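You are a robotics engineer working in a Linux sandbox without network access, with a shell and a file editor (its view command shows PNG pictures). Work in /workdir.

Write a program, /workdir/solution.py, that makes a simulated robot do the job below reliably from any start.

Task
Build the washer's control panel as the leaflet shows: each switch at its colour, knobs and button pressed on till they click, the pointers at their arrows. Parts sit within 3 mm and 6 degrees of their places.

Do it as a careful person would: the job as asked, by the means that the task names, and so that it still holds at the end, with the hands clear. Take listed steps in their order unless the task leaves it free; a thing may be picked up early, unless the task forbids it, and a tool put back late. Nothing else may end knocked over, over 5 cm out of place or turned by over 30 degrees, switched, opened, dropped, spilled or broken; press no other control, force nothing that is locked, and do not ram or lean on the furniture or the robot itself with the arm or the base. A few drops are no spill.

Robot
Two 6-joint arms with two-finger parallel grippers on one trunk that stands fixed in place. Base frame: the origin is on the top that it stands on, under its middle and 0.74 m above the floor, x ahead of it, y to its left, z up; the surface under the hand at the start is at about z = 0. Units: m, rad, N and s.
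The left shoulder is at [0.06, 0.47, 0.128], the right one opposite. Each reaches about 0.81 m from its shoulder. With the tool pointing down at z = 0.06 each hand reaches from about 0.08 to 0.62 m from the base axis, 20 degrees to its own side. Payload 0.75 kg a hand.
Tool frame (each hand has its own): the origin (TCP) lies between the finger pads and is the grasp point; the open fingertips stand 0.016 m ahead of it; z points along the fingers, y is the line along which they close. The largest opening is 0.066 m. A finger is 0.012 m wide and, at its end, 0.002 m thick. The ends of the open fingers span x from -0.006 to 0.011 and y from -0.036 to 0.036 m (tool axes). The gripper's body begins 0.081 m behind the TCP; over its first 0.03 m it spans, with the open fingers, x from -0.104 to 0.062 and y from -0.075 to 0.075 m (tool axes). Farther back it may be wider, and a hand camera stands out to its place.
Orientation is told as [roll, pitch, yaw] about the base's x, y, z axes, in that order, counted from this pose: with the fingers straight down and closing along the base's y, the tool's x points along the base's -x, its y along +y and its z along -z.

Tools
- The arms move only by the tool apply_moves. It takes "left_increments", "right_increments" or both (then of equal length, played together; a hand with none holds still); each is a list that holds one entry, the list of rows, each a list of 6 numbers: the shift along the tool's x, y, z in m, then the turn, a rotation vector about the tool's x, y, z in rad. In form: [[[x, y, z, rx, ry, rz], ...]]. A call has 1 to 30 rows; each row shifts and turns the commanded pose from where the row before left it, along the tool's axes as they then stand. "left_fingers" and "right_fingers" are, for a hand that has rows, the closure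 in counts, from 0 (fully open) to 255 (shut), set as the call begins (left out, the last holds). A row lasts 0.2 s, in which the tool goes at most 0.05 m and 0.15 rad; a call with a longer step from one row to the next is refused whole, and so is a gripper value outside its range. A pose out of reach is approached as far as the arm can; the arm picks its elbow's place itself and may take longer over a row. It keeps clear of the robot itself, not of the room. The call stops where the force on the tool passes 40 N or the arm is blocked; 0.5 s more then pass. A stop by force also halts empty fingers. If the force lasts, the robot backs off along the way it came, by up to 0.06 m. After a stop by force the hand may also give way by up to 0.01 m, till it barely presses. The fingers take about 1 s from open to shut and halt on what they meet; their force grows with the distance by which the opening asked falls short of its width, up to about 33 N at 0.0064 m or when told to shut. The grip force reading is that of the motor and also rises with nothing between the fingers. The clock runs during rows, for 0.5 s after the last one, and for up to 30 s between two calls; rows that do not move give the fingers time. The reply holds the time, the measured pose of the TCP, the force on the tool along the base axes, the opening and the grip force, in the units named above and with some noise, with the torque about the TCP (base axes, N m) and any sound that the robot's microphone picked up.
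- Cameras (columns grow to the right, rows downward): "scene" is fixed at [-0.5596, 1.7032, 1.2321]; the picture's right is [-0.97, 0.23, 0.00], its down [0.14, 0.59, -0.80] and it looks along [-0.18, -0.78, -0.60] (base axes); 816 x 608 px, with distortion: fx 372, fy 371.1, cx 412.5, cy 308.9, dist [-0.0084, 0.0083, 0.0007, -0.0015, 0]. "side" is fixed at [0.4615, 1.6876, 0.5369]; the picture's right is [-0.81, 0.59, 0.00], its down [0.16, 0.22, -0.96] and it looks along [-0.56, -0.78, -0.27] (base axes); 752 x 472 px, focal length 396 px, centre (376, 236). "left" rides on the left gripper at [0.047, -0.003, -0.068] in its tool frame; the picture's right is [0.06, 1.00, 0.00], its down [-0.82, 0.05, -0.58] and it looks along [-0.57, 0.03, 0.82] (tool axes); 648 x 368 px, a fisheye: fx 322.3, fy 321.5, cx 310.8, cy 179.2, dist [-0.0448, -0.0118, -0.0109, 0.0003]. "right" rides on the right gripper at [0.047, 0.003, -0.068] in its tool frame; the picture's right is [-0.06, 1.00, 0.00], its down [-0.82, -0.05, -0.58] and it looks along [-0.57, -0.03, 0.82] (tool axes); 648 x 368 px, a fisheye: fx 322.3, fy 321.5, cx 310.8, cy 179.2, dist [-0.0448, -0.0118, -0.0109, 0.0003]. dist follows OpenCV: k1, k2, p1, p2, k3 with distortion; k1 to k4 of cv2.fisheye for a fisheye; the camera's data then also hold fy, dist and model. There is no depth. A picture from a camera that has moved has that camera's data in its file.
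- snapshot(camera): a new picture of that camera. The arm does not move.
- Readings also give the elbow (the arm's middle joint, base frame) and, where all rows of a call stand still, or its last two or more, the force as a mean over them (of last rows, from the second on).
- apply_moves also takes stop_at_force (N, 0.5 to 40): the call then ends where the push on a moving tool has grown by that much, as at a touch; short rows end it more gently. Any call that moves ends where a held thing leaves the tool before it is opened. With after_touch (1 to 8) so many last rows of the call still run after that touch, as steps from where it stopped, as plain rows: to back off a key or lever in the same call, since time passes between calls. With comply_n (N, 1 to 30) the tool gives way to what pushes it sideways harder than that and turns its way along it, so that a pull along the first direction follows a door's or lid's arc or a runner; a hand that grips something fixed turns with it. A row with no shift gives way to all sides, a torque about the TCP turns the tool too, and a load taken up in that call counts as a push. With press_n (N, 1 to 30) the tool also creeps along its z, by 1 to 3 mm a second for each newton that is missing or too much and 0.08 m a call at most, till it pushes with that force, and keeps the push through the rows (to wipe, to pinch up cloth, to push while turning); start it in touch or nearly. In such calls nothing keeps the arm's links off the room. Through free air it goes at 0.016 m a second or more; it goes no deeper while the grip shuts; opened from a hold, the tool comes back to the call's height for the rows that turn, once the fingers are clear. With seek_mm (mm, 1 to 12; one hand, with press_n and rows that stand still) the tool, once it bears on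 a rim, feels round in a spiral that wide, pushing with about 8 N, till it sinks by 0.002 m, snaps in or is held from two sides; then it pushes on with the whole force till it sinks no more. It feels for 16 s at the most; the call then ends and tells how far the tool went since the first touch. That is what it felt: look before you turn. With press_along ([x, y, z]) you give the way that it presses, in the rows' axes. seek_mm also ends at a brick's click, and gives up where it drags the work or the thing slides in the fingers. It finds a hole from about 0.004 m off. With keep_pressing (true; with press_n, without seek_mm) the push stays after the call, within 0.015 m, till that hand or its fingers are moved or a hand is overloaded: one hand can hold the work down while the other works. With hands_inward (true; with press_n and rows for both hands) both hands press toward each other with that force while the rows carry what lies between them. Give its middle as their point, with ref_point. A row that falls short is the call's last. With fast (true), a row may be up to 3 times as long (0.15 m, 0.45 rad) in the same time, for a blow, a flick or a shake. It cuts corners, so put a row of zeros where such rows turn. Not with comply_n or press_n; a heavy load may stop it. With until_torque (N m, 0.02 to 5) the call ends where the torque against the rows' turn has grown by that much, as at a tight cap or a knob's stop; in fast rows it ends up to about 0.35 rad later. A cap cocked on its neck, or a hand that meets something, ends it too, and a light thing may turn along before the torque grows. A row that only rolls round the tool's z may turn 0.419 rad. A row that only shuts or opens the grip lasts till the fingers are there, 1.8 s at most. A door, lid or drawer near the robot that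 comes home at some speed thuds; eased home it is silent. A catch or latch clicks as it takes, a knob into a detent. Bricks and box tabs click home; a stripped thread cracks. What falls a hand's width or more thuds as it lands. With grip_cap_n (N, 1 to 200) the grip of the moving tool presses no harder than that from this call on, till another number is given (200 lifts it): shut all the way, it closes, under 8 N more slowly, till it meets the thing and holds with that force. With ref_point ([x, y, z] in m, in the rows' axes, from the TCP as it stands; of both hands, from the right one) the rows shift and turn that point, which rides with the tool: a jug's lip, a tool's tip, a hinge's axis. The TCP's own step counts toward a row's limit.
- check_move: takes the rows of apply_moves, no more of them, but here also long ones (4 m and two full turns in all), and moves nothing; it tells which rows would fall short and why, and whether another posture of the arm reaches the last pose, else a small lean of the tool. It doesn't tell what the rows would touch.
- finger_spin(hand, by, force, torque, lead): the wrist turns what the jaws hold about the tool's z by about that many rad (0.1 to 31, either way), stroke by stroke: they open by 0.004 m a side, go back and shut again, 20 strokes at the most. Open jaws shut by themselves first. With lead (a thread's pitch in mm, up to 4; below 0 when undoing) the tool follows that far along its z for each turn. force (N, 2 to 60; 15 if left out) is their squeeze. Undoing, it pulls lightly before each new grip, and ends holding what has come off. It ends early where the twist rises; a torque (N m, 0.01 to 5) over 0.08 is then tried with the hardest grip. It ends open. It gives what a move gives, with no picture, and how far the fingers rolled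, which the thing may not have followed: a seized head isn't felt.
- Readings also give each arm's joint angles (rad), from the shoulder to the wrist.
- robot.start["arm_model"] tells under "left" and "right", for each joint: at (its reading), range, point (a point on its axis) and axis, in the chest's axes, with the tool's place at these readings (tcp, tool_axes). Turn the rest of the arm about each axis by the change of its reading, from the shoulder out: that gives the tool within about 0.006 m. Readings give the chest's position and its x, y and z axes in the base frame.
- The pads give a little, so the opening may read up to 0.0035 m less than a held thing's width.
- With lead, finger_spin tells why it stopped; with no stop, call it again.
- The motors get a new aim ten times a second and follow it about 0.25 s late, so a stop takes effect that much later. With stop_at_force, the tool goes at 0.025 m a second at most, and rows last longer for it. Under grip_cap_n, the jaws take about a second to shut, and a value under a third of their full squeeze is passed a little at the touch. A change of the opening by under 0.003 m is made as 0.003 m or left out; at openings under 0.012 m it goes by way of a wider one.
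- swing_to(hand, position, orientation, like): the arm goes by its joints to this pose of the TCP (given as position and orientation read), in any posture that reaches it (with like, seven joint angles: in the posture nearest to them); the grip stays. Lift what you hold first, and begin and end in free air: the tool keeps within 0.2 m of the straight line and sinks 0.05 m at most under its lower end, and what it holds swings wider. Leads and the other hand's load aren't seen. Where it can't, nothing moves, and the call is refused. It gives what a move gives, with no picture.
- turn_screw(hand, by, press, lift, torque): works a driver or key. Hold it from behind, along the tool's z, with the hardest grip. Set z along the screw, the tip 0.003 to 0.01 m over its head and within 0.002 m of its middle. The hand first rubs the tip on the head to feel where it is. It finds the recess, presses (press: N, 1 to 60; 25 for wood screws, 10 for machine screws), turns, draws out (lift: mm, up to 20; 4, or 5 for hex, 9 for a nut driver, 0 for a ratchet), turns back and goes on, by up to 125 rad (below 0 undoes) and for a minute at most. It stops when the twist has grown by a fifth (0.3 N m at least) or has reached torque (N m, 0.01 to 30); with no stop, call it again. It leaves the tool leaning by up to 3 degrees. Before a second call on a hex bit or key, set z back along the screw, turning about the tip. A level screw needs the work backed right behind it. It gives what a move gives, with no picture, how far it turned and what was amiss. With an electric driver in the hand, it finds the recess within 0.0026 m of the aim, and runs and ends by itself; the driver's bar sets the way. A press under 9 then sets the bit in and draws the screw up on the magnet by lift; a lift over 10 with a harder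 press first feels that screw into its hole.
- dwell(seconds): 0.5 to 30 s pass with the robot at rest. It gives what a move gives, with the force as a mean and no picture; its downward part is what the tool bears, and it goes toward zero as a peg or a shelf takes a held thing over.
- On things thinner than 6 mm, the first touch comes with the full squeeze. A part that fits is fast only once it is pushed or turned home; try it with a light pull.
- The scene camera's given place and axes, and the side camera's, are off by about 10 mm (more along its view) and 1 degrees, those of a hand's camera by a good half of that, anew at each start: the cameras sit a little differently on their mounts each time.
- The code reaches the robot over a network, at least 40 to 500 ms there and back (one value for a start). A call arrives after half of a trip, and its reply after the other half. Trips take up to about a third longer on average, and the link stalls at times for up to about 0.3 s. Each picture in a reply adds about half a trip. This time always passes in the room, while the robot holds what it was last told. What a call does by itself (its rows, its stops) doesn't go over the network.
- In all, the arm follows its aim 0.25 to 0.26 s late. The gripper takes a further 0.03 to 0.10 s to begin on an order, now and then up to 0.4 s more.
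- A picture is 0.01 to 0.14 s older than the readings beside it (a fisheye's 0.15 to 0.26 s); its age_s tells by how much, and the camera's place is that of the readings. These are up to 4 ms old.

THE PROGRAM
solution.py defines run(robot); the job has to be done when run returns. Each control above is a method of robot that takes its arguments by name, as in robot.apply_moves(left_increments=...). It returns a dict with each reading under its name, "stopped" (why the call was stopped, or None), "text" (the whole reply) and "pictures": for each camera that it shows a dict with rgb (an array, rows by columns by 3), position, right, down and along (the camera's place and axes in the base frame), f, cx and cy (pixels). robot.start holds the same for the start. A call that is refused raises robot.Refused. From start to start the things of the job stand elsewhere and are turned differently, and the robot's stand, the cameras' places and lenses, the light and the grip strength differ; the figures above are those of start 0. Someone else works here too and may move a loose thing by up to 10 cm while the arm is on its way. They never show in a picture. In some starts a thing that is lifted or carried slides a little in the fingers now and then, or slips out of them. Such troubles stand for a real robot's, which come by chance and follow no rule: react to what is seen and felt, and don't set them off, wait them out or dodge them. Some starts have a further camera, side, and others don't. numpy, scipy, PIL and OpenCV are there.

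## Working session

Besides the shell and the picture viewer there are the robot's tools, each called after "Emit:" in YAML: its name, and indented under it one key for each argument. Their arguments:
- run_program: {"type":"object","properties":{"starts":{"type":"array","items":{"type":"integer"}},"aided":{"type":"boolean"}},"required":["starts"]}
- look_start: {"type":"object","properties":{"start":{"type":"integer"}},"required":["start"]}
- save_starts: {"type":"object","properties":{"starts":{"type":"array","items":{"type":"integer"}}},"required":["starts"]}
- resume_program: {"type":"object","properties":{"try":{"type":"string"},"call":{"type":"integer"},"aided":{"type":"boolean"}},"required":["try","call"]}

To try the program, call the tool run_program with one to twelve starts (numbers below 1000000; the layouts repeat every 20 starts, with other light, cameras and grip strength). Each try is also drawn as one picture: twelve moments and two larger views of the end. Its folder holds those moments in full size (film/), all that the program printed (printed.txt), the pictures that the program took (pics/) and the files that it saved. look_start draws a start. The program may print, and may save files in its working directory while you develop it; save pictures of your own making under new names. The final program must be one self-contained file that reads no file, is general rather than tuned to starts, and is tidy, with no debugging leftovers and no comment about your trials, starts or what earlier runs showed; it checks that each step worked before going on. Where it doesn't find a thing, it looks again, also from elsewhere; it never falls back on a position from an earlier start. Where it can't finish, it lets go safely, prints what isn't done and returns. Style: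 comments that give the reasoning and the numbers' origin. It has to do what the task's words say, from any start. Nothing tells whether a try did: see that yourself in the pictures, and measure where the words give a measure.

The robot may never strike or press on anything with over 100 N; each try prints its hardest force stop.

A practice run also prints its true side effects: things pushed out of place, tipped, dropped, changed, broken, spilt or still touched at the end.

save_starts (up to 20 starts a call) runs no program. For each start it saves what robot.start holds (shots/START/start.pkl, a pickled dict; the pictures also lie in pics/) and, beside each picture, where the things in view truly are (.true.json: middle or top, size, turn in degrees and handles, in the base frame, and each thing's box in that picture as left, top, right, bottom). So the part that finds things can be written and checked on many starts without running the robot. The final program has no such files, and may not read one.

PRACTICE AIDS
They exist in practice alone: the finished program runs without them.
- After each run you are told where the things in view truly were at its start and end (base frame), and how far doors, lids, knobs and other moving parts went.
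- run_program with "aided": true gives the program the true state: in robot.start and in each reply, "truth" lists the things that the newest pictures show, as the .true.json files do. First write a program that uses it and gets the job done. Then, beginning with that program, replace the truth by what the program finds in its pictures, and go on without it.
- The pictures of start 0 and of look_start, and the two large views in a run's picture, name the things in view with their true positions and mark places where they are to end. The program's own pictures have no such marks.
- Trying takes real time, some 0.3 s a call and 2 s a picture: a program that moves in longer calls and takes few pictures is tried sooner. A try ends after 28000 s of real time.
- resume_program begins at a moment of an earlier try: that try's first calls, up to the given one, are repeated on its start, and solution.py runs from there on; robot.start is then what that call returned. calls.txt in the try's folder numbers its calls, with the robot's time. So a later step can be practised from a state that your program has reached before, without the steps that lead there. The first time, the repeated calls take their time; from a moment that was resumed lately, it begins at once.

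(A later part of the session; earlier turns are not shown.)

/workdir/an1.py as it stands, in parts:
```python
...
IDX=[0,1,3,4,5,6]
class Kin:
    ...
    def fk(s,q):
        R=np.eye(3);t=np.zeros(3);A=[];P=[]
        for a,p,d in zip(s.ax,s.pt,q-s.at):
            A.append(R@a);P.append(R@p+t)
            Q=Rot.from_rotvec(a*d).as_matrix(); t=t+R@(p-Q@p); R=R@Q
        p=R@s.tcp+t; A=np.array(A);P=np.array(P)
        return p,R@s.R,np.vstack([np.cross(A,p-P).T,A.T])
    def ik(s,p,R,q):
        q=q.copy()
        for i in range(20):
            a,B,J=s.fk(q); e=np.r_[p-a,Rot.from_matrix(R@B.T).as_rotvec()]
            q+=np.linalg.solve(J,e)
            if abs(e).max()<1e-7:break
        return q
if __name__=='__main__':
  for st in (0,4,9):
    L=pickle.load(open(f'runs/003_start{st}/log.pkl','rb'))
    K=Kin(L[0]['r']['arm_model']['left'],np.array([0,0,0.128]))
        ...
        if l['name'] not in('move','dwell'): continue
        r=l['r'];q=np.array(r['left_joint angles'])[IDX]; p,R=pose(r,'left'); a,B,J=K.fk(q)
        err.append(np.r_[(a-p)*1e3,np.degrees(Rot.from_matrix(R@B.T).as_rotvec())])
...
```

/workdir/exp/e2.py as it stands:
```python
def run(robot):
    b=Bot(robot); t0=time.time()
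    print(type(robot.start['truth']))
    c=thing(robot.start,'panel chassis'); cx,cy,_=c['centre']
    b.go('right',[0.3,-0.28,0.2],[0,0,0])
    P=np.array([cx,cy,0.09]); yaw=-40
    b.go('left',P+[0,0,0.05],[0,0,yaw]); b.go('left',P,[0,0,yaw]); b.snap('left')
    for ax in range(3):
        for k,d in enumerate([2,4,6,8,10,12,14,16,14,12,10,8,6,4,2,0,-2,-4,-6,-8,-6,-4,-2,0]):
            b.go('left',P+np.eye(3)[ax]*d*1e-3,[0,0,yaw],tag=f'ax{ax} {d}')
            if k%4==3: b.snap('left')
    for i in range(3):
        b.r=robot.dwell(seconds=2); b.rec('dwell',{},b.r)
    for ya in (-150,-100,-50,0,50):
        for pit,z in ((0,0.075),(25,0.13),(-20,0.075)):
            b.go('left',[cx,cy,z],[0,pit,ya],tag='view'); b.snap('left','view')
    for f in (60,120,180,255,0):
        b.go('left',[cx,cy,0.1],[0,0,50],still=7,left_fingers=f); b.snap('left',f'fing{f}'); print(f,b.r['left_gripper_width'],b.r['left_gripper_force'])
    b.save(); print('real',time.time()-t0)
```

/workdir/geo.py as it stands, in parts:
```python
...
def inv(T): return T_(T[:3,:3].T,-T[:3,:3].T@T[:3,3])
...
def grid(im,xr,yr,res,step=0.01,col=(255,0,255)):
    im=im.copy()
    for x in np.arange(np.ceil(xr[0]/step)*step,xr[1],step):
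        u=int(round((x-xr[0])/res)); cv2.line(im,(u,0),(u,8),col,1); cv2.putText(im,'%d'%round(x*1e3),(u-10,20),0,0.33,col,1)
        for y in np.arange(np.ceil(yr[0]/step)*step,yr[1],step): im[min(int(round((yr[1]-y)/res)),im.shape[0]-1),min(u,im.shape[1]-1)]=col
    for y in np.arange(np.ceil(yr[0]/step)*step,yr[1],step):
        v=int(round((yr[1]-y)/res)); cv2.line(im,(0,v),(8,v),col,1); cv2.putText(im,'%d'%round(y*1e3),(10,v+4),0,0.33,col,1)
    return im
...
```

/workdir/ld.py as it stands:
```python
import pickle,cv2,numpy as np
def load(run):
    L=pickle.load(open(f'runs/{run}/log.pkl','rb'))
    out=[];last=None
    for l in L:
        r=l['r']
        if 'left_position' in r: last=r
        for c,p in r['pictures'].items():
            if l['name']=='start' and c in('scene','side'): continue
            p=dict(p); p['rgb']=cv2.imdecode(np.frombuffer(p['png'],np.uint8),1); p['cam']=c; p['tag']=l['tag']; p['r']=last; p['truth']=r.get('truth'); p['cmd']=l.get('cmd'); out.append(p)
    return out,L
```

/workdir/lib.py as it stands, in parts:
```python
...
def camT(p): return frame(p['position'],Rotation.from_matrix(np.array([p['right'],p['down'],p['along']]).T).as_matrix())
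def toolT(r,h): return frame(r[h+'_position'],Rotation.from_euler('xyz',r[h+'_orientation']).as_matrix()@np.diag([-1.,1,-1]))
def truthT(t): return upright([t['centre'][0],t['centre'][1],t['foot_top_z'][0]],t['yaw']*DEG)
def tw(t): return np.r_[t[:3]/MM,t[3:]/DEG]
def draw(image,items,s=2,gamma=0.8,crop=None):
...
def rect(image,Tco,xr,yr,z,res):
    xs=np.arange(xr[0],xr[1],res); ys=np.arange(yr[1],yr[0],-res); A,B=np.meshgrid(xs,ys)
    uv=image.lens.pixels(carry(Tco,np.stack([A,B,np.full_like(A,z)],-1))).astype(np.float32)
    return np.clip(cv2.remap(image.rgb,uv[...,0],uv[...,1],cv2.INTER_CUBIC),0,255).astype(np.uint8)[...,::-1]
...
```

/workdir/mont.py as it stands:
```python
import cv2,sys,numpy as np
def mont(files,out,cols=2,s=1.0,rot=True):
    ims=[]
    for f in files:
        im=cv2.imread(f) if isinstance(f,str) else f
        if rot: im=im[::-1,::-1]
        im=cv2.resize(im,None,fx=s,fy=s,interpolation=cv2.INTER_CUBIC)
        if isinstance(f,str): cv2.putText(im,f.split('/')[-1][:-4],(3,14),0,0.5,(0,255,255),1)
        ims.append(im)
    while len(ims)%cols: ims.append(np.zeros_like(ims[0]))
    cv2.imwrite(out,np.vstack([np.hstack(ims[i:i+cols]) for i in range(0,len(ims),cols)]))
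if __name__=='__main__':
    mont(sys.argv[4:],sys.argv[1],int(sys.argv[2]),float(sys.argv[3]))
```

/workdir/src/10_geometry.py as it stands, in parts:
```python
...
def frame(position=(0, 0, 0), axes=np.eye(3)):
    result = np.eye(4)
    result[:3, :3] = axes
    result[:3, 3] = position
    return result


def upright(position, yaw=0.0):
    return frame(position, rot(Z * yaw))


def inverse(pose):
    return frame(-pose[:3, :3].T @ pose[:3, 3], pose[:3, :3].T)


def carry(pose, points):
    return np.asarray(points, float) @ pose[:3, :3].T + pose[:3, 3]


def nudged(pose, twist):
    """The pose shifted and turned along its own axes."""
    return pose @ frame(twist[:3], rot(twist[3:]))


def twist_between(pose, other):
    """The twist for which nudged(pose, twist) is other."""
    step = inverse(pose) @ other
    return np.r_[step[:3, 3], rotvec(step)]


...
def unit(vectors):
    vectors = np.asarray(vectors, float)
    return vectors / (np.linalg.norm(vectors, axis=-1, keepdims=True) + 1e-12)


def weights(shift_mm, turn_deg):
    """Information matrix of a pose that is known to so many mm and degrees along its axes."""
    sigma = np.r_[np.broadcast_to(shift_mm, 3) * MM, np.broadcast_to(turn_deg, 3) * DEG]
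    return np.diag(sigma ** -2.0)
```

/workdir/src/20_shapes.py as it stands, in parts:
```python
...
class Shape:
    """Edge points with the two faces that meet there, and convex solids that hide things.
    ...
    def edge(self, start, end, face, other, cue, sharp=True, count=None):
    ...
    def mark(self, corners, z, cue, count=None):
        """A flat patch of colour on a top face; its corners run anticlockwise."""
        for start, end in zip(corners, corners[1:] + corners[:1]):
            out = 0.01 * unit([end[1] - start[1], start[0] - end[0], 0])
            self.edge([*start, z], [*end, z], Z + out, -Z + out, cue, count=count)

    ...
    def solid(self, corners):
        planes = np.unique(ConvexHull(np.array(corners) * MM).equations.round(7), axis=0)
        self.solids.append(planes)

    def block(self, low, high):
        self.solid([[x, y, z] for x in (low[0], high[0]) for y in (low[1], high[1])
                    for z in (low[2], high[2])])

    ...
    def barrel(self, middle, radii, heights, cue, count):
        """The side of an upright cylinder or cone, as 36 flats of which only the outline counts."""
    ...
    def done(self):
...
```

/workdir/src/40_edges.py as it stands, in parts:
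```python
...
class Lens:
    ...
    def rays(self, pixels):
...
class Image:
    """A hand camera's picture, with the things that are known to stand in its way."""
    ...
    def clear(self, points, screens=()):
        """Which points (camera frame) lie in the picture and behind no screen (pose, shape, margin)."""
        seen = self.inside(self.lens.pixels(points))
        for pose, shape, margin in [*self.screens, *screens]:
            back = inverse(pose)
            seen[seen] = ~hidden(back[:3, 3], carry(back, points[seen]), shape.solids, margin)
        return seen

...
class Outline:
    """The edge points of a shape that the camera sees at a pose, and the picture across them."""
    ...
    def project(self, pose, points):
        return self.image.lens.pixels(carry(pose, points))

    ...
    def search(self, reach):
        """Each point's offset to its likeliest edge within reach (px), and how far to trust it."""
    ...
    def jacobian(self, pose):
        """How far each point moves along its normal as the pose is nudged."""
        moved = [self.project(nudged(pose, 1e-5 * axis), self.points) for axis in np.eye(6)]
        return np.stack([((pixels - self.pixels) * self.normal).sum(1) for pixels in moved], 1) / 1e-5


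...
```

```bash
cd /workdir; cat >> lib.py <<'E'
def wood(rgb):
    a=rgb[::3,::3].reshape(-1,3).astype(float); a=a[a.sum(1)>150]; ch=(a[:,0]-a[:,2])/a.sum(1)
    return np.median(a[ch>np.percentile(ch,50)],0)
def bal(rgb): return np.array([1.12,1,0.81])*140/wood(rgb)
def fingers0(w):
    s=Shape()
    for side in(-1,1):
        def P(x,y,z): return np.array([x,side*(w/MM/2+y),z])
        def line(p,q,out,n):
            t=unit(q-p); eye=np.array([47,0,-68.])-p; eye=unit(eye-t*(eye@t)); o=np.cross(t,eye); o=o*np.sign(o@out)
            s.edge(p,q,eye+0.01*o,-eye+0.01*o,'black',count=n)
        line(P(-1,-.26,16),P(9,-.26,16),Z,10)
        line(P(-.93,0,16),P(-18.3,4.63,-34),-side*Y,30)
        p,q=P(9.26,2.25,16),P(19.44,23.1,-34); line(p,p+0.7*(q-p),X+side*Y+Z,25)
    return s.done()
def fingerbody0(w):
    s=Shape()
    for side in(-1,1):
        f=lambda pts: [[x,side*(w/MM/2+y),z] for x,y,z in pts]
        s.solid(f([(-1,-.3,16),(9.3,-.3,16),(9.3,2.3,16),(-1,2.3,16),(-30,7.5,-68),(18,5,-40),(20,24,-36),(10,45,-75),(-30,45,-75)]))
        s.solid(f([(x,y,z) for y in(4,26) for x,z in((10,-36),(21,-39),(25,-44),(25,-52),(20,-60),(10,-75))]))
    return s.done()
def calib(p,r,h):
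    T=inverse(camT(p))@toolT(r,h); im=Image(p,bal(p['rgb'])); sh=fingers0(r[h+'_gripper_width'])
    fits=[Fit(im,sh,nudged(T,np.r_[dx,dy,0,0,0,0]*MM),T,weights(4.5,0.5),(24,16,8,4,2,2)) for dx in(-5,0,5) for dy in(-5,0,5)]
    return T,max(fits,key=lambda f:f.size).pose
def loadimgs(run):
    P,L=load(run); C={}
    for p in P:
        h=p['cam']
        if h not in('left','right'): continue
        if h not in C: C[h]=calib(p,p['r'],h)+(bal(p['rgb']),)
        T0,T1,b=C[h]; b=b*np.mean(bal(p['rgb'])/b)
        im=Image(p,b); im.screens=[(T1,fingerbody0(p['r'][h+'_gripper_width']),0.001)]
        im.tool=camT(p)@T0; im.cam_tool=T1; im.base_cam=im.tool@inverse(T1); im.p=p; im.tag=p['tag']; im.h=h
        p['im']=im
    return [p['im'] for p in P if 'im' in p],L
E
cat > ch1.py <<'E'
from lib import *
COL=['blue','red','black','yellow','green']
names='x0 x1 x3 x4 hw hwg y0 y1 z0 wy0 wy1 wx wz py ph phg pd pz'.split()
v0=dict(x0=-104,x1=-54,x3=54,x4=99,hw=14,hwg=10,y0=-41,y1=-23,z0=4,wy0=-42,wy1=42,wx=128,wz=28,py=0,ph=17,phg=13,pd=16,pz=12,hy=46,bias=0)
def chassis(v,walls=True):
    s=Shape(); xs=[v['x0'],v['x1'],0,v['x3'],v['x4']]
    for c,x in zip(COL,xs):
        h=v['hwg'] if c=='green' else v['hw']
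        s.mark([(x-h,v['y0']),(x+h,v['y0']),(x+h,v['y1']),(x-h,v['y1'])],v['z0'],c,count=10)
    for sg in(-1,1):
        s.edge((-126,sg*v['hy'],v['z0']),(126,sg*v['hy'],v['z0']),Z,sg*Y,'grey',count=60)
        if walls: s.box((min(sg*v['wx'],sg*138),v['wy0'],v['z0']),(max(sg*v['wx'],sg*138),v['wy1'],v['wz']),'grey',foot=False,count=12)
    for c,x in zip(COL,xs):
        h=v['phg'] if c=='green' else v['ph']
        s.block((x-h,v['py']-v['pd'],v['z0']),(x+h,v['py']+v['pd'],v['pz']))
    return s.done()
def masks(im):
    s=im.smooth; R,G,B=s[...,0],s[...,1],s[...,2]; L=s.mean(2)+15
    return dict(red=(R-G)/L>0.55,green=((G-R)/L>0.3)&((G-B)/L>0.2),blue=((B-R)/L>0.5)&((B-G)/L>0.3),yellow=((G-B)/L>0.55)&((R-G)/L<0.55))
def coarse(im,v):
    xs=dict(zip(COL,[v['x0'],v['x1'],0,v['x3'],v['x4']])); pts=[]
    for c,m in masks(im).items():
        n,lab,st,cen=cv2.connectedComponentsWithStats(m.astype(np.uint8))
        for i in range(1,n):
            if st[i,4]<60: continue
            r=im.base_cam[:3,:3]@im.lens.rays(cen[i]); o=im.base_cam[:3,3]
            if r[2]>-0.2: continue
            pts.append((c,o+r*(0.004-o[2])/r[2]))
    out=[]
    for c1,p1 in pts:
        for c2,p2 in pts:
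            d=(xs[c2]-xs[c1])*MM
            if d>0 and abs(np.linalg.norm(p2-p1)/d-1)<0.25:
                yaw=np.arctan2(*(p2-p1)[1::-1]); T=upright((p1+p2)/2,yaw)@frame(-np.array([(xs[c1]+xs[c2])/2,-32,4])*MM); out.append(T)
    return out
if __name__=='__main__':
    data=[]
    sh=chassis(v0,False)
    for st in(0,4,9):
        I,L=loadimgs(f'003_start{st}'); t=truthT([t for t in L[0]['r']['truth'] if t['name']=='panel chassis'][0])
        for im in I[2:]:
            c=[inverse(im.base_cam)@T for T in coarse(im,v0) if np.linalg.norm(T[:3,3]-t[:3,3])<0.05]
            if not c: print('none',st,im.tag); continue
            f=max([Fit(im,sh,T,T,weights(15,5),(12,8,5,3,2,2)) for T in c[:4]],key=lambda f:f.size)
            data.append(dict(im=im,T=f.pose,st=st,m=f.match,t=t))
        print(st,np.array([d['m'] for d in data if d['st']==st]))
    pickle.dump(data,open('ch1.pkl','wb'))
    d=[d for d in data if d['st']==4 and d['im'].tag=='view']
    mont([draw(d[i]['im'],[(chassis(v0),d[i]['T'])],1.1) for i in(0,4,9,13)],'v/a.png',2,1,rot=False)
E
time python3 ch1.py
```

```text
none 0 
none 0 view
none 0 view
none 0 view
none 0 fing60
none 0 fing0
0 [0.27 0.28 0.91 0.91 0.89 0.91 0.93 0.87 0.9  0.88 0.94 0.27 0.94 0.92 0.92 0.94 0.94 0.94 0.68 0.8  0.82 0.83 0.76 0.84 0.8  0.81 0.8  0.92 0.82 0.85 0.3  0.82 0.81]
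none 4 view
none 4 view
none 4 fing0
4 [0.85 0.86 0.84 0.85 0.85 0.86 0.85 0.86 0.85 0.86 0.86 0.85 0.86 0.86 0.85 0.85 0.85 0.86 0.85 0.73 0.78 0.8  0.76 0.79 0.85 0.82 0.83 0.91 0.85 0.84 0.9  0.85 0.93 0.92 0.91 0.88]
none 9 view
9 [0.85 0.91 0.91 0.91 0.85 0.85 0.86 0.86 0.86 0.87 0.88 0.91 0.84 0.86 0.86 0.86 0.86 0.84 0.86 0.8  0.8  0.94 0.83 0.8  0.89 0.84 0.84 0.9  0.94 0.88 0.84 0.86 0.83 0.86 0.85 0.87 0.85
 0.85]Traceback (most recent call last):
  File "/workdir/ch1.py", line 49, in <module>
    mont([draw(d[i]['im'],[(chassis(v0),d[i]['T'])],1.1) for i in(0,4,9,13)],'v/a.png',2,1,rot=False)
               ~^^^
IndexError: list index out of range

real	0m15.482s
user	0m12.294s
sys	0m3.545s
```

View /workdir/v/a.png

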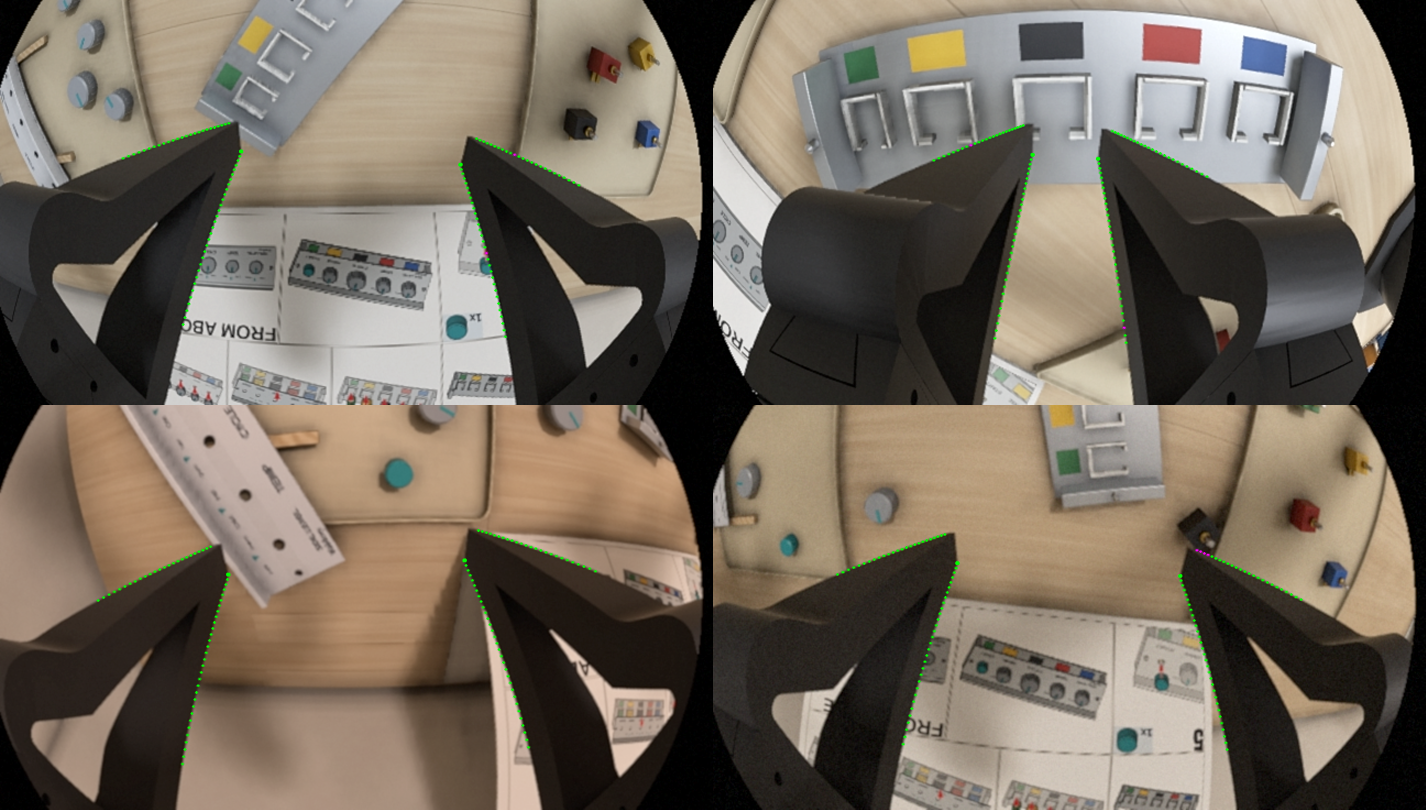

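```bash
cd /workdir; cat > bundle.py <<'E'
from lib import *
def bundle(data,make,v,free,reaches=(4,3,2),prior=weights(30,10),key=lambda d:None,verbose=True):
    """Gauss-Newton over shape parameters and the poses, with Schur complement."""
    v=dict(v)
    for reach in reaches:
        shapes={}
        for d in data:
            k=key(d)
            if k not in shapes:
                a=() if k is None else (k,)
                sh=make(v,*a); shapes[k]=(sh,[make({**v,n:v[n]+0.001},*a).points-sh.points for n in free])
        obs=[]
        for d in data:
            sh,dP=shapes[key(d)]
            o=Outline(d['im'],sh,d['T'],d.get('screens',())); off,tr=o.search(reach); J=o.jacobian(d['T'])
            G=np.stack([((o.project(d['T'],o.points+q[o.index])-o.pixels)*o.normal).sum(1)/0.001 for q in dP],1)
            obs.append((J,G,off,tr))
        dv=np.zeros(len(free)); dx=[np.zeros(6)]*len(data)
        for sc in (1,0.5,0.35,0.3,0.3):
            H=np.eye(len(free))/9.; g=np.zeros(len(free)); keep=[]; rs=[]
            for (J,G,off,tr),x,d in zip(obs,dx,data):
                r=off-J@x-G@dv; w=tr/(1+(r/(sc*reach))**2)**2; rs.append(r[(tr>0.3)&(abs(r)<1)])
                W=d.get('W',prior); away=twist_between(d['T'],d['prior']) if 'prior' in d else np.zeros(6)
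                A=np.linalg.inv(J.T*w@J+W); B=J.T*w@G; b=J.T@(w*off)+W@away
                H+=G.T*w@G-B.T@A@B; g+=G.T@(w*off)-B.T@A@b; keep.append((A,B,b))
            dv=np.linalg.solve(H,g); dx=[A@(b-B@dv) for A,B,b in keep]
        for n,x in zip(free,dv): v[n]+=x
        for d,x in zip(data,dx): d['T']=nudged(d['T'],x)
    if verbose: print('rms',np.concatenate(rs).std().round(3),' '.join('%s=%.2f(%.2f)'%(n,v[n],s) for n,s in zip(free,np.sqrt(np.diag(np.linalg.inv(H))))))
    return v
E
cat > ch2.py <<'E'
from bundle import *
from ch1 import *
data=[d for d in pickle.load(open('ch1.pkl','rb')) if d['m']>0.6]
sub=[d for i,d in enumerate(data) if d['im'].tag or i%8==0]
v=bundle(sub,lambda v:chassis(v,False),v0,'x0 x1 x3 x4 hw hwg y0 y1'.split())
v=bundle(sub,chassis,v,'wy0 wy1 wx wz'.split(),reaches=(12,8,6,4))
v=bundle(sub,chassis,v,'x0 x1 x3 x4 hw hwg y0 y1 wy0 wy1 wx wz hy'.split())
for st in(0,4,9): bundle([d for d in sub if d['st']==st],chassis,v,'x0 x1 x3 x4 hw hwg y0 y1 wy0 wy1 wx wz hy'.split())
sh=chassis(v)
for d in data: f=Fit(d['im'],sh,d['T'],d['T'],weights(15,5),(3,2,2)); d['T']=f.pose; d['m']=f.match; d['I']=f.information
pickle.dump((data,v),open('ch2.pkl','wb'))
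ims=[]
for z in (4,8,10,12):
    acc=0;n=0
    for d in sub:
        if d['st']!=4: continue
        xr=(-.03,.145);yr=(-.05,.05);res=0.00025
        A,B=np.meshgrid(np.arange(*xr,res),np.arange(yr[1],yr[0],-res)); Pc=carry(d['T'],np.stack([A,B,A*0+z*MM],-1))
        ok=d['im'].clear(Pc[::8,::8].reshape(-1,3)).reshape(Pc[::8,::8].shape[:2]); ok=cv2.resize(ok.astype(np.float32),A.shape[::-1])[...,None]/np.linalg.norm(Pc,axis=2)[...,None]**4
        acc=acc+rect(d['im'],d['T'],xr,yr,z*MM,res)*ok;n=n+ok
    ims.append(grid((acc/(n+1e-9)).astype(np.uint8),xr,yr,res))
mont(ims,'v/a.png',2,1,rot=False)
E
time python3 ch2.py
```

```text
rms 0.22 x0=-109.74(0.12) x1=-56.70(0.05) x3=55.46(0.06) x4=100.66(0.11) hw=14.52(0.02) hwg=10.34(0.04) y0=-40.45(0.03) y1=-22.36(0.04)
rms 0.27 wy0=-40.78(0.08) wy1=40.65(0.08) wx=122.94(0.12) wz=26.85(0.13)
rms 0.248 x0=-115.75(0.19) x1=-59.78(0.09) x3=58.49(0.09) x4=106.18(0.16) hw=15.32(0.03) hwg=10.91(0.05) y0=-42.68(0.07) y1=-23.60(0.05) wy0=-42.08(0.09) wy1=42.00(0.10) wx=126.12(0.11) wz=31.98(0.19) hy=48.52(0.07)
rms 0.257 x0=-116.18(0.38) x1=-59.87(0.19) x3=58.55(0.19) x4=106.24(0.34) hw=15.25(0.05) hwg=10.87(0.11) y0=-42.51(0.14) y1=-23.58(0.10) wy0=-41.92(0.22) wy1=42.02(0.21) wx=125.81(0.24) wz=31.96(0.42) hy=48.60(0.15)
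rms 0.241 x0=-115.73(0.38) x1=-59.79(0.19) x3=58.46(0.19) x4=106.09(0.35) hw=15.36(0.05) hwg=10.87(0.10) y0=-42.81(0.13) y1=-23.60(0.09) wy0=-42.24(0.17) wy1=41.96(0.19) wx=126.45(0.24) wz=32.11(0.40) hy=48.50(0.14)
rms 0.217 x0=-115.66(0.26) x1=-59.77(0.13) x3=58.49(0.12) x4=106.17(0.21) hw=15.31(0.04) hwg=10.93(0.06) y0=-42.63(0.09) y1=-23.57(0.07) wy0=-41.99(0.13) wy1=42.07(0.14) wx=126.12(0.14) wz=31.89(0.27) hy=48.47(0.09)
real	0m17.531s
user	0m14.678s
sys	0m3.294s
```

```bash
cd /workdir; python3 - <<'E'
s=open('ch1.py').read()
s=s.replace("hy=46,bias=0)","hy=46,hy0=-46,xa=-131,xb=-120,xc=120,xd=131)")
s=s.replace("s.edge((-126,sg*v['hy'],v['z0']),(126,sg*v['hy'],v['z0']),Z,sg*Y,'grey',count=60)","y=v['hy'] if sg>0 else v['hy0']; s.edge((-116,y,v['z0']),(116,y,v['z0']),Z,sg*Y,'grey',count=60)")
s=s.replace("s.box((min(sg*v['wx'],sg*138),v['wy0'],v['z0']),(max(sg*v['wx'],sg*138),v['wy1'],v['wz'])","s.box((v['xa'] if sg<0 else v['xc'],v['wy0'],v['z0']),(v['xb'] if sg<0 else v['xd'],v['wy1'],v['wz'])")
open('ch1.py','w').write(s)
s=open('ch2.py').read()
s=s.replace("'wy0 wy1 wx wz'.split(),reaches=(12,8,6,4)","'wy0 wy1 xa xb xc xd wz'.split(),reaches=(25,20,15,12,8,6,4)").replace("wy0 wy1 wx wz hy","wy0 wy1 xa xb xc xd wz")
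s=s.replace("xr=(-.03,.145)","xr=(-.15,.145)").replace("(4,8,10,12)","(4,12,30)").replace("'v/a.png',2","'v/a.png',1")
open('ch2.py','w').write(s)
E
python3 ch2.py
```

```text
rms 0.218 x0=-109.74(0.11) x1=-56.70(0.05) x3=55.46(0.06) x4=100.65(0.11) hw=14.52(0.02) hwg=10.34(0.04) y0=-40.45(0.03) y1=-22.35(0.04)
rms 0.26 wy0=-39.64(0.06) wy1=39.73(0.07) xa=-147.76(0.16) xb=-110.63(0.12) xc=119.11(0.13) xd=130.27(0.15) wz=31.05(0.11)
rms 0.253 x0=-109.69(0.09) x1=-56.68(0.04) x3=55.49(0.05) x4=100.74(0.09) hw=14.52(0.01) hwg=10.36(0.04) y0=-40.46(0.03) y1=-22.37(0.03) wy0=-39.78(0.08) wy1=39.80(0.09) xa=-147.71(0.19) xb=-110.71(0.15) xc=119.25(0.16) xd=130.47(0.19) wz=30.97(0.14)
rms 0.26 x0=-109.59(0.19) x1=-56.53(0.09) x3=55.38(0.10) x4=100.58(0.19) hw=14.41(0.03) hwg=10.31(0.10) y0=-40.25(0.05) y1=-22.37(0.06) wy0=-39.78(0.15) wy1=39.61(0.19) xa=-147.26(0.36) xb=-110.50(0.28) xc=118.81(0.34) xd=130.23(0.39) wz=31.03(0.27)
rms 0.233 x0=-109.79(0.16) x1=-56.71(0.07) x3=55.48(0.08) x4=100.71(0.15) hw=14.57(0.02) hwg=10.32(0.09) y0=-40.60(0.04) y1=-22.37(0.05) wy0=-40.13(0.18) wy1=39.91(0.16) xa=-147.87(0.38) xb=-110.65(0.29) xc=120.09(0.35) xd=130.97(0.40) wz=30.66(0.29)
rms 0.236 x0=-109.79(0.14) x1=-56.74(0.07) x3=55.54(0.07) x4=100.82(0.13) hw=14.54(0.02) hwg=10.38(0.06) y0=-40.46(0.05) y1=-22.37(0.05) wy0=-39.63(0.11) wy1=39.86(0.14) xa=-147.97(0.30) xb=-110.91(0.24) xc=119.23(0.23) xd=130.46(0.27) wz=31.02(0.20)
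```

View /workdir/v/a.png

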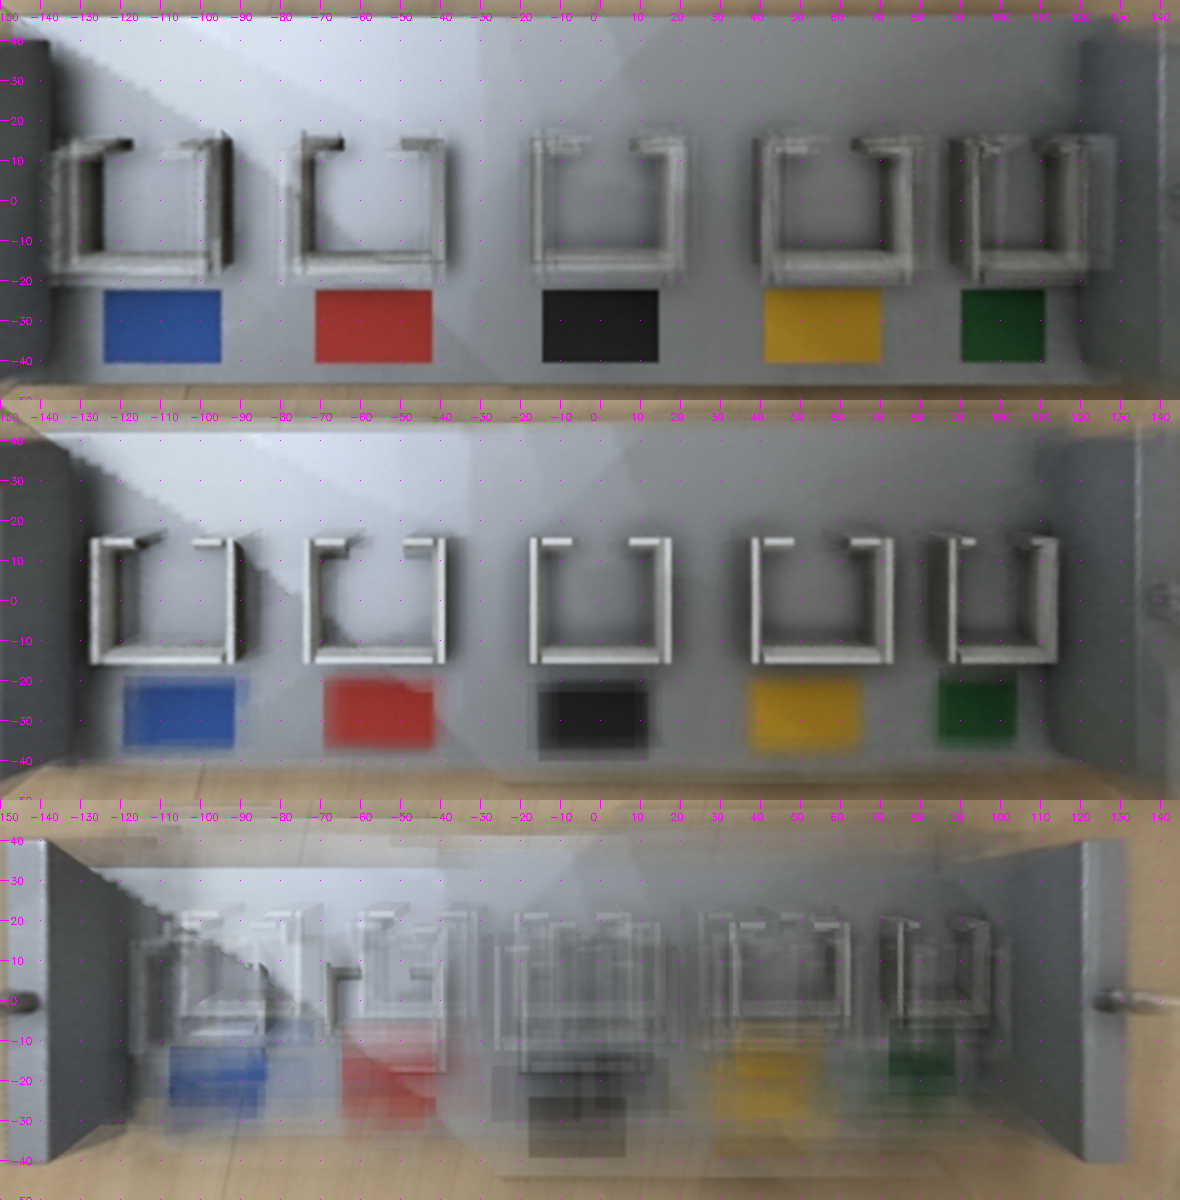

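```bash
cd /workdir; cat > ch3.py <<'E'
from bundle import *
COL=['blue','red','black','yellow','green']
v1=dict(x0=-100.3,x1=-47.7,x2=8.5,x3=63.6,x4=108.5,hw=14.4,hwg=10.3,y0=-40.1,y1=-22.2,z0=4,wy=39.5,wx=127,wz=30.7,ph=17.5,phg=13.5,pf=-16,pb=16,pz=12.3,hy=45.7,hy0=-45.7,px=132.5,pr=2.5,pt=39)
def chassis(v):
    s=Shape(); xs=[v['x%d'%i] for i in range(5)]
    for c,x in zip(COL,xs):
        h=v['hwg'] if c=='green' else v['hw']
        s.mark([(x-h,v['y0']),(x+h,v['y0']),(x+h,v['y1']),(x-h,v['y1'])],v['z0'],c,count=12)
        h=v['phg'] if c=='green' else v['ph']
        def ln(a,b,o,n): s.edge([*a,v['pz']],[*b,v['pz']],Z+.01*o,-Z+.01*o,'white',count=n)
        for sg in(-1,1):
            ln((x+sg*h,v['pf']),(x+sg*h,v['pb']),sg*X,16); ln((x+sg*h,v['pb']),(x+sg*8,v['pb']),Y,4)
        ln((x-h,v['pf']),(x+h,v['pf']),-Y,16)
        s.block((x-h,v['pf'],v['z0']),(x+h,v['pb'],v['pz']))
    for sg in(-1,1):
        y=v['hy'] if sg>0 else v['hy0']; s.edge((-124,y,v['z0']),(124,y,v['z0']),Z,sg*Y,'grey',count=80)
        s.box((min(sg*v['wx'],sg*138),-v['wy'],v['z0']),(max(sg*v['wx'],sg*138),v['wy'],v['wz']),'grey',foot=False,count=16)
        s.barrel((sg*v['px'],0),(v['pr'],v['pr']),(v['wz']+1,v['pt']),'any',4)
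    return s.done()
if __name__=='__main__':
    data,_=pickle.load(open('ch2.pkl','rb'))
    for d in data:
        T=d['T'].copy(); T[:3,3]*=0.992; d['T']=T@frame(np.array([-8.5,0,0])*MM)
    sub=[d for i,d in enumerate(data) if d['im'].tag or i%8==0]
    free=[k for k in v1 if k not in('z0','pt')]
    v=bundle(sub,chassis,v1,free,reaches=(4,3,2,2))
    sh=chassis(v)
    for d in data: f=Fit(d['im'],sh,d['T'],d['T'],weights(15,5),(3,2,2)); d['T']=f.pose; d['m']=f.match; d['I']=f.information
    pickle.dump((data,v),open('ch3.pkl','wb'))
    for st in(0,4,9):
        for d in data:
            if d['st']!=st: continue
            im=d['im']; true=d['t']@inverse(d['T'])@im.cam_tool; read=im.tool
            e=np.r_[(true[:3,3]-read[:3,3])/MM,Rotation.from_matrix(true[:3,:3]@read[:3,:3].T).as_rotvec()/DEG]
            if st==4 or (im.tag=='view'): print(st,'%-7s'%im.tag,'%.2f'%d['m'],read[:3,3]/MM,e,np.array(im.p['r']['left_joint angles']))
E
python3 ch3.py
```

```text
rms 0.265 x0=-100.14(0.09) x1=-47.81(0.07) x2=8.47(0.06) x3=63.63(0.08) x4=108.60(0.10) hw=14.41(0.02) hwg=10.30(0.04) y0=-40.19(0.05) y1=-22.25(0.04) wy=39.61(0.04) wx=127.32(0.07) wz=30.81(0.11) ph=17.64(0.02) phg=13.63(0.04) pf=-15.71(0.04) pb=15.54(0.04) pz=11.88(0.04) hy=45.65(0.06) hy0=-45.70(0.05) px=132.57(0.25) pr=2.97(0.06)
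0 view    0.76 [237.12  86.34  81.48] [ 0.76  4.11 -2.18  1.17  0.68  1.78] [ 1.14  0.29  0.    1.68 -0.01  1.16 -1.47]
0 view    0.81 [236.58  90.07 133.6 ] [ 1.18  3.87 -1.88  0.45 -0.27  2.15] [ 1.33  0.29  0.    1.56 -0.43  1.43 -1.19]
0 view    0.77 [236.11  86.09  83.29] [ 0.22  4.21 -1.74  1.27  1.08  1.42] [ 0.98  0.3   0.    1.71  0.37  1.17 -1.79]
0 view    0.93 [235.69  90.71  73.25] [ 1.01  3.68 -2.03  0.93  0.33  1.96] [ 1.14  0.3   0.    1.7  -0.01  1.15 -0.6 ]
0 view    0.85 [236.03  89.96 134.04] [ 2.31  2.13 -1.33  0.88 -0.2   1.95] [ 1.24  0.48  0.    1.25 -0.21  1.77 -0.51]
0 view    0.91 [234.64  87.64  68.19] [-0.12  3.77 -2.47  0.78  1.01  1.68] [ 1.04  0.18  0.    1.93  0.3   0.81 -0.9 ]
0 view    0.86 [233.62  90.83 135.47] [ 2.29  1.85 -1.47  1.38 -0.39  1.77] [1.1  0.52 0.   1.19 0.09 1.85 0.23]
0 view    0.95 [232.83  89.48  78.48] [ 2.47  4.16 -2.02  0.92 -0.05  1.9 ] [ 1.15  0.28  0.    1.7  -0.01  1.15  1.14]
0 view    0.87 [232.96  88.67 134.06] [ 3.44  3.24 -1.96  1.57  0.44  1.52] [0.98 0.38 0.   1.42 0.35 1.59 0.94]
0 view    0.93 [235.92  89.68  67.3 ] [ 3.1   4.43 -1.81  0.39 -0.44  2.05] [ 1.29  0.27  0.    1.81 -0.4   1.02  1.49]
0 view    0.86 [234.63  85.52 123.01] [ 2.18  5.13 -3.01  1.18  0.92  1.45] [0.95 0.19 0.   1.75 0.46 1.15 1.64]
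0 view    0.94 [235.15  89.44  78.9 ] [ 2.89  4.97 -1.1   0.85 -0.87  2.08] [ 1.28  0.4   0.    1.55 -0.3   1.38  2.23]
4         0.97 [258.23 149.64  96.57] [-3.85 -0.94  0.55 -2.23  2.89  3.93] [ 1.02  0.13  0.    1.85 -0.    1.15  0.32]
4         0.97 [262.66 151.51  91.47] [-3.6  -1.25  0.26 -2.2   2.88  3.95] [ 1.    0.15  0.    1.85 -0.    1.14  0.31]
4         0.96 [271.83 150.39  91.66] [-3.46 -1.01  0.4  -2.32  2.88  3.95] [0.99 0.16 0.   1.83 0.   1.15 0.29]
4         0.97 [268.76 148.44  91.64] [-3.62 -1.23  0.27 -2.22  2.92  3.95] [1.   0.16 0.   1.83 0.   1.15 0.3 ]
4         0.97 [260.06 149.04  87.34] [-3.8  -1.06  0.14 -2.15  2.82  3.99] [1.01 0.16 0.   1.84 0.   1.15 0.32]
4         0.97 [252.02 148.98  84.24] [-3.77 -1.18  0.32 -2.    2.86  4.06] [1.03 0.16 0.   1.86 0.   1.14 0.33]
4         0.96 [256.79 151.25  85.18] [-3.85 -1.1   0.1  -2.15  2.87  4.04] [1.02 0.16 0.   1.86 0.   1.14 0.32]
4         0.96 [258.11 155.42  85.05] [-3.76 -1.29  0.07 -2.11  2.82  4.05] [1.01 0.15 0.   1.87 0.   1.14 0.31]
4         0.95 [257.55 164.26  84.46] [-3.78 -1.27  0.45 -2.18  2.79  4.06] [1.   0.13 0.   1.9  0.   1.13 0.3 ]
4         0.96 [258.03 159.57  88.58] [-3.7  -1.2   0.06 -2.14  2.82  4.03] [1.   0.13 0.   1.89 0.   1.13 0.3 ]
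4         0.97 [259.56 150.07  91.26] [-3.77 -0.81  0.22 -2.18  2.93  3.95] [1.01 0.14 0.   1.85 0.   1.14 0.31]
4         0.97 [259.16 143.71  91.75] [-3.86 -0.84  0.2  -2.25  2.88  3.99] [1.02 0.16 0.   1.83 0.   1.14 0.33]
4         0.97 [258.4  147.73  88.46] [-3.76 -1.12  0.1  -2.11  2.91  3.99] [1.02 0.16 0.   1.84 0.   1.14 0.32]
4         0.97 [257.47 150.96  89.25] [-3.84 -1.1   0.19 -2.1   2.87  4.01] [1.02 0.16 0.   1.84 0.   1.16 0.32]
4         0.96 [256.77 151.95  95.73] [-3.84 -1.03  0.46 -2.13  2.9   3.95] [1.02 0.15 0.   1.83 0.   1.19 0.32]
4         0.97 [258.73 149.56  96.37] [-3.91 -1.25  0.45 -2.19  2.92  3.91] [1.02 0.15 0.   1.83 0.   1.17 0.32]
4         0.97 [259.37 148.52  93.11] [-3.9  -1.05  0.5  -2.2   2.91  3.94] [1.02 0.15 0.   1.85 0.   1.15 0.32]
4         0.97 [259.52 147.78  87.24] [-3.69 -0.99  0.27 -2.21  2.88  4.02] [1.02 0.15 0.   1.86 0.   1.12 0.32]
4         0.97 [257.61 150.3   87.22] [-3.8  -0.77  0.06 -2.27  2.83  4.02] [1.02 0.15 0.   1.86 0.   1.13 0.32]
4 view    0.92 [258.34 146.36  80.19] [-3.48  0.26  0.39 -1.84  2.54  4.18] [ 1.02  0.16  0.    1.87 -0.    1.09 -1.6 ]
4 view    0.90 [257.34 150.81 123.11] [-5.79  4.47 -4.75 -2.    2.86  3.76] [ 1.23  0.16  0.    1.79 -0.44  1.33 -1.26]
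4 view    0.92 [259.35 143.61  80.74] [ 0.28 -1.29  4.05 -2.02  2.31  4.09] [ 0.84  0.21  0.    1.85  0.37  1.16 -1.94]
4 view    0.94 [256.68 149.68  70.49] [-3.71 -0.07  0.04 -2.09  2.84  4.16] [ 1.02  0.18  0.    1.89 -0.    1.09 -0.73]
4 view    0.92 [257.39 150.75 131.85] [-5.93  1.39 -3.06 -2.1   2.72  3.4 ] [ 1.14  0.32  0.    1.52 -0.24  1.66 -0.58]
4 view    0.88 [258.6  146.42  71.45] [ 0.63 -0.53  2.95 -2.28  2.93  4.16] [ 0.88  0.07  0.    2.07  0.36  0.82 -1.09]
4 view    0.95 [258.68 150.69  78.12] [-3.69 -0.89  0.22 -2.14  2.84  4.09] [ 1.02  0.16  0.    1.88 -0.    1.09  0.14]
4 view    0.91 [256.53 149.04 133.67] [-3.72 -1.35  0.39 -1.97  2.65  3.19] [1.   0.38 0.   1.42 0.05 1.77 0.12]
4 view    0.93 [260.5  149.23  71.31] [-1.31  1.7  -0.14 -2.45  2.99  4.38] [ 1.04  0.01  0.    2.15 -0.09  0.65  0.23]
4 view    0.96 [256.7  150.49  78.1 ] [-3.04 -1.29  0.38 -2.14  2.82  4.19] [1.02 0.16 0.   1.89 0.   1.09 1.  ]
4 view    0.90 [256.04 150.44 132.31] [-0.19 -3.2   4.14 -2.13  2.92  3.42] [0.85 0.27 0.   1.59 0.32 1.57 0.8 ]
4 view    0.94 [258.63 149.32  71.2 ] [-3.91  2.42 -3.12 -2.04  2.8   4.41] [ 1.19  0.12  0.    2.01 -0.41  0.94  1.41]
4 view    0.85 [256.29 148.66 122.54] [ 2.28 -2.99  5.14 -2.28  2.89  3.79] [0.8  0.09 0.   1.88 0.47 1.18 1.48]
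4 fing60  0.90 [256.53 149.85  96.02] [-2.25 -2.06  0.32 -1.77  2.98  4.11] [ 1.02  0.15  0.    1.83 -0.01  1.17  1.89]
4 fing120 0.91 [256.69 149.8   96.24] [-2.21 -1.78  0.27 -1.74  3.02  4.14] [1.02 0.15 0.   1.83 0.   1.17 1.89]
4 fing180 0.90 [256.5  150.09  96.23] [-2.34 -1.8   0.38 -1.76  2.95  4.13] [1.02 0.15 0.   1.83 0.   1.17 1.89]
4 fing255 0.90 [256.55 150.13  96.52] [-2.48 -1.99  0.32 -1.64  2.87  4.12] [1.02 0.15 0.   1.83 0.   1.17 1.89]
9 view    0.89 [288.97  98.27  81.99] [-1.48 -9.14 -1.21 -1.65 -0.37 -5.66] [ 1.02  0.34  0.    1.6  -0.    1.18 -1.59]
9 view    0.90 [288.33 100.66 125.16] [-3.89 -9.18 -3.32  0.46  1.82 -5.69] [ 1.2   0.34  0.    1.52 -0.43  1.38 -1.31]
9 view    0.81 [289.95  97.78  82.62] [ 0.86 -7.36 -1.76 -3.14 -1.89 -4.8 ] [ 0.86  0.38  0.    1.59  0.36  1.24 -1.89]
9 view    0.87 [287.48 100.53  72.58] [-1.58 -7.98 -1.82 -2.06 -0.18 -5.68] [ 1.02  0.36  0.    1.61  0.    1.18 -0.73]
9 view    0.85 [287.71  99.88 133.5 ] [-2.   -8.6  -4.1  -1.48  2.63 -5.58] [ 1.13  0.53  0.    1.18 -0.25  1.78 -0.63]
9 view    0.86 [288.68  97.44  67.95] [ 0.9  -5.99 -0.2  -2.28 -2.69 -4.74] [ 0.9   0.25  0.    1.83  0.34  0.87 -1.05]
9 view    0.96 [289.    98.6   78.54] [-2.16 -7.66 -1.44 -2.04 -0.6  -5.54] [1.02 0.34 0.   1.61 0.   1.18 0.14]
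9 view    0.90 [290.53  99.41 133.01] [-1.53 -7.58 -4.19 -3.53  1.61 -5.  ] [0.99 0.61 0.   1.05 0.05 1.91 0.12]
9 view    0.95 [288.84  99.72  69.52] [-2.88 -6.98  0.08 -0.99 -2.08 -5.31] [ 1.04  0.19  0.    1.92 -0.09  0.71  0.22]
9 view    0.96 [288.56  98.94  79.22] [-3.12 -7.83 -1.58 -1.99 -0.85 -5.52] [ 1.02  0.34  0.    1.62 -0.01  1.18  1.02]
9 view    0.88 [289.52  99.07 134.38] [-1.6  -7.2  -2.45 -4.31 -1.05 -4.42] [0.87 0.47 0.   1.27 0.33 1.68 0.85]
9 view    0.94 [289.57 100.32  78.56] [-3.61 -8.47 -1.22 -1.88 -1.28 -5.58] [ 1.02  0.34  0.    1.61 -0.    1.18  1.88]
9 view    0.90 [291.08  98.75 121.34] [-0.52 -6.72 -0.49 -3.08 -3.26 -4.12] [0.82 0.27 0.   1.63 0.46 1.23 1.54]
9 view    0.91 [288.36 101.89  79.28] [-5.59 -8.87 -3.7  -0.66  0.8  -5.9 ] [ 1.16  0.43  0.    1.52 -0.32  1.36  2.12]
```

```bash
cd /workdir; cat > an2.py <<'E'
from lib import *
from an1 import Kin,IDX
data,v=pickle.load(open('ch3.pkl','rb'))
np.set_printoptions(precision=2)
for st in(0,4,9):
    P,L=load(f'003_start{st}'); K=Kin(L[0]['r']['arm_model']['left'],np.array([0,0,0.128]))
    D=[d for i,d in enumerate(data) if d['st']==st and (d['im'].tag in('view','fing60') or i%8==0) and d['m']>0.7]
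    for d in D: d['q']=K.ik(d['im'].tool[:3,3],d['im'].tool[:3,:3],np.array(d['im'].p['r']['left_joint angles'])[IDX])
    def res(x,mode,raw=False):
        out=[]
        for d in D:
            q=d['q']+x[:6]*DEG
            if mode>=1: q=q+x[18:24]*DEG*(d['q']-D[0]['q'])
            if mode>=2:
                p,R,J=K.fk(d['q']); q=q+x[24:30]*DEG*(-J[2])/0.3
            p,R,J=K.fk(q); T=inverse(nudged(frame(p,R),x[6:12]*[MM,MM,MM,DEG,DEG,DEG])@inverse(d['im'].cam_tool))@nudged(d['t'],x[12:18]*[MM,MM,MM,DEG,DEG,DEG])
            e=tw(twist_between(d['T'],T)); out.append(e if raw else e/[.3,.3,.3,.1,.1,.1])
        if raw: return np.array(out)
        return np.r_[np.concatenate(out),x[:6]/4,x[6:12]/[1,1,1,.5,.5,.5],x[12:18]/[.5,.5,2,.05,.05,.5],x[18:]/2]
    for mode in(0,1,2):
        r=least_squares(res,np.zeros(30),args=(mode,)); x=r.x
        print(st,mode,'off',x[:6],'tool',x[6:12],'ch',x[12:18],'\n    scale',x[18:24],'sag',x[24:30],'res',res(x,mode,True).std(0))
E
python3 an2.py
```

```text
0 0 off [-0.38  0.16  0.14 -0.21  0.83  1.56] tool [-0.97 -0.41 -1.27  0.1  -0.25 -0.02] ch [-0.41 -0.16  1.51 -0.05  0.02 -0.02] 
    scale [0. 0. 0. 0. 0. 0.] sag [0. 0. 0. 0. 0. 0.] res [0.22 0.14 0.15 0.17 0.1  0.06]
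0 1 off [-0.37  0.2   0.07 -0.23  0.82  1.55] tool [-1.02 -0.41 -1.83  0.11 -0.25 -0.02] ch [-0.02 -0.    2.08 -0.03  0.   -0.05] 
    scale [-0.03  0.52  0.36  0.22  0.22  0.04] sag [0. 0. 0. 0. 0. 0.] res [0.16 0.12 0.17 0.15 0.08 0.06]
0 2 off [-0.37  1.25  0.1  -0.23  0.86  1.55] tool [-1.03 -0.41 -1.65  0.11 -0.25 -0.02] ch [-0.02 -0.    2.06 -0.03  0.   -0.06] 
    scale [0.04 0.57 0.43 0.09 0.4  0.04] sag [ 0.   -0.76 -0.06 -0.23  0.48 -0.  ] res [0.16 0.13 0.15 0.15 0.08 0.06]
4 0 off [-1.33 -0.21 -0.03  3.75 -0.01  1.52] tool [ 0.24 -1.   -1.48  0.03 -0.   -0.02] ch [ 0.51 -1.6   3.1   0.07 -0.07  0.4 ] 
    scale [0. 0. 0. 0. 0. 0.] sag [0. 0. 0. 0. 0. 0.] res [0.18 0.24 0.23 0.17 0.16 0.08]
4 1 off [-1.34 -0.55  0.15  3.75  0.16  1.53] tool [ 0.33 -1.02 -1.39  0.03 -0.01 -0.02] ch [ 0.07 -0.37  4.43  0.07 -0.07  0.4 ] 
    scale [ 0.33  0.17 -0.28 -0.09 -0.2   0.04] sag [0. 0. 0. 0. 0. 0.] res [0.15 0.16 0.15 0.17 0.16 0.07]
4 2 off [-1.35 -0.21 -0.08  3.74  0.22  1.54] tool [ 0.31 -1.04 -1.09  0.03 -0.02 -0.02] ch [ 0.07 -0.38  4.36  0.07 -0.07  0.41] 
    scale [ 0.41  0.37 -0.28 -0.46  0.    0.03] sag [-0.   -0.29  0.23 -0.66  0.43  0.  ] res [0.14 0.19 0.15 0.16 0.16 0.07]
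9 0 off [ 0.58  0.13 -0.15  0.6  -1.8  -5.96] tool [ 0.74  0.79 -1.37  0.32 -0.25  0.09] ch [ 0.99 -0.21  2.71 -0.02  0.03 -0.83] 
    scale [0. 0. 0. 0. 0. 0.] sag [0. 0. 0. 0. 0. 0.] res [0.15 0.18 0.21 0.08 0.16 0.05]
9 1 off [ 0.59 -0.15  0.07  0.59 -1.77 -5.92] tool [ 0.73  0.78 -1.28  0.32 -0.25  0.09] ch [-0.03  0.12  3.66 -0.02  0.02 -0.8 ] 
    scale [ 0.27  0.55  0.22 -0.03  0.23  0.04] sag [0. 0. 0. 0. 0. 0.] res [0.15 0.12 0.21 0.08 0.12 0.05]
9 2 off [ 0.59  1.26 -0.08  0.58 -1.75 -5.92] tool [ 0.71  0.78 -0.91  0.32 -0.25  0.09] ch [ 0.01  0.11  3.3  -0.01  0.02 -0.8 ] 
    scale [0.32 0.76 0.31 0.39 0.72 0.04] sag [-0.   -0.97  0.15  0.74  1.11 -0.  ] res [0.17 0.13 0.19 0.08 0.11 0.05]
```

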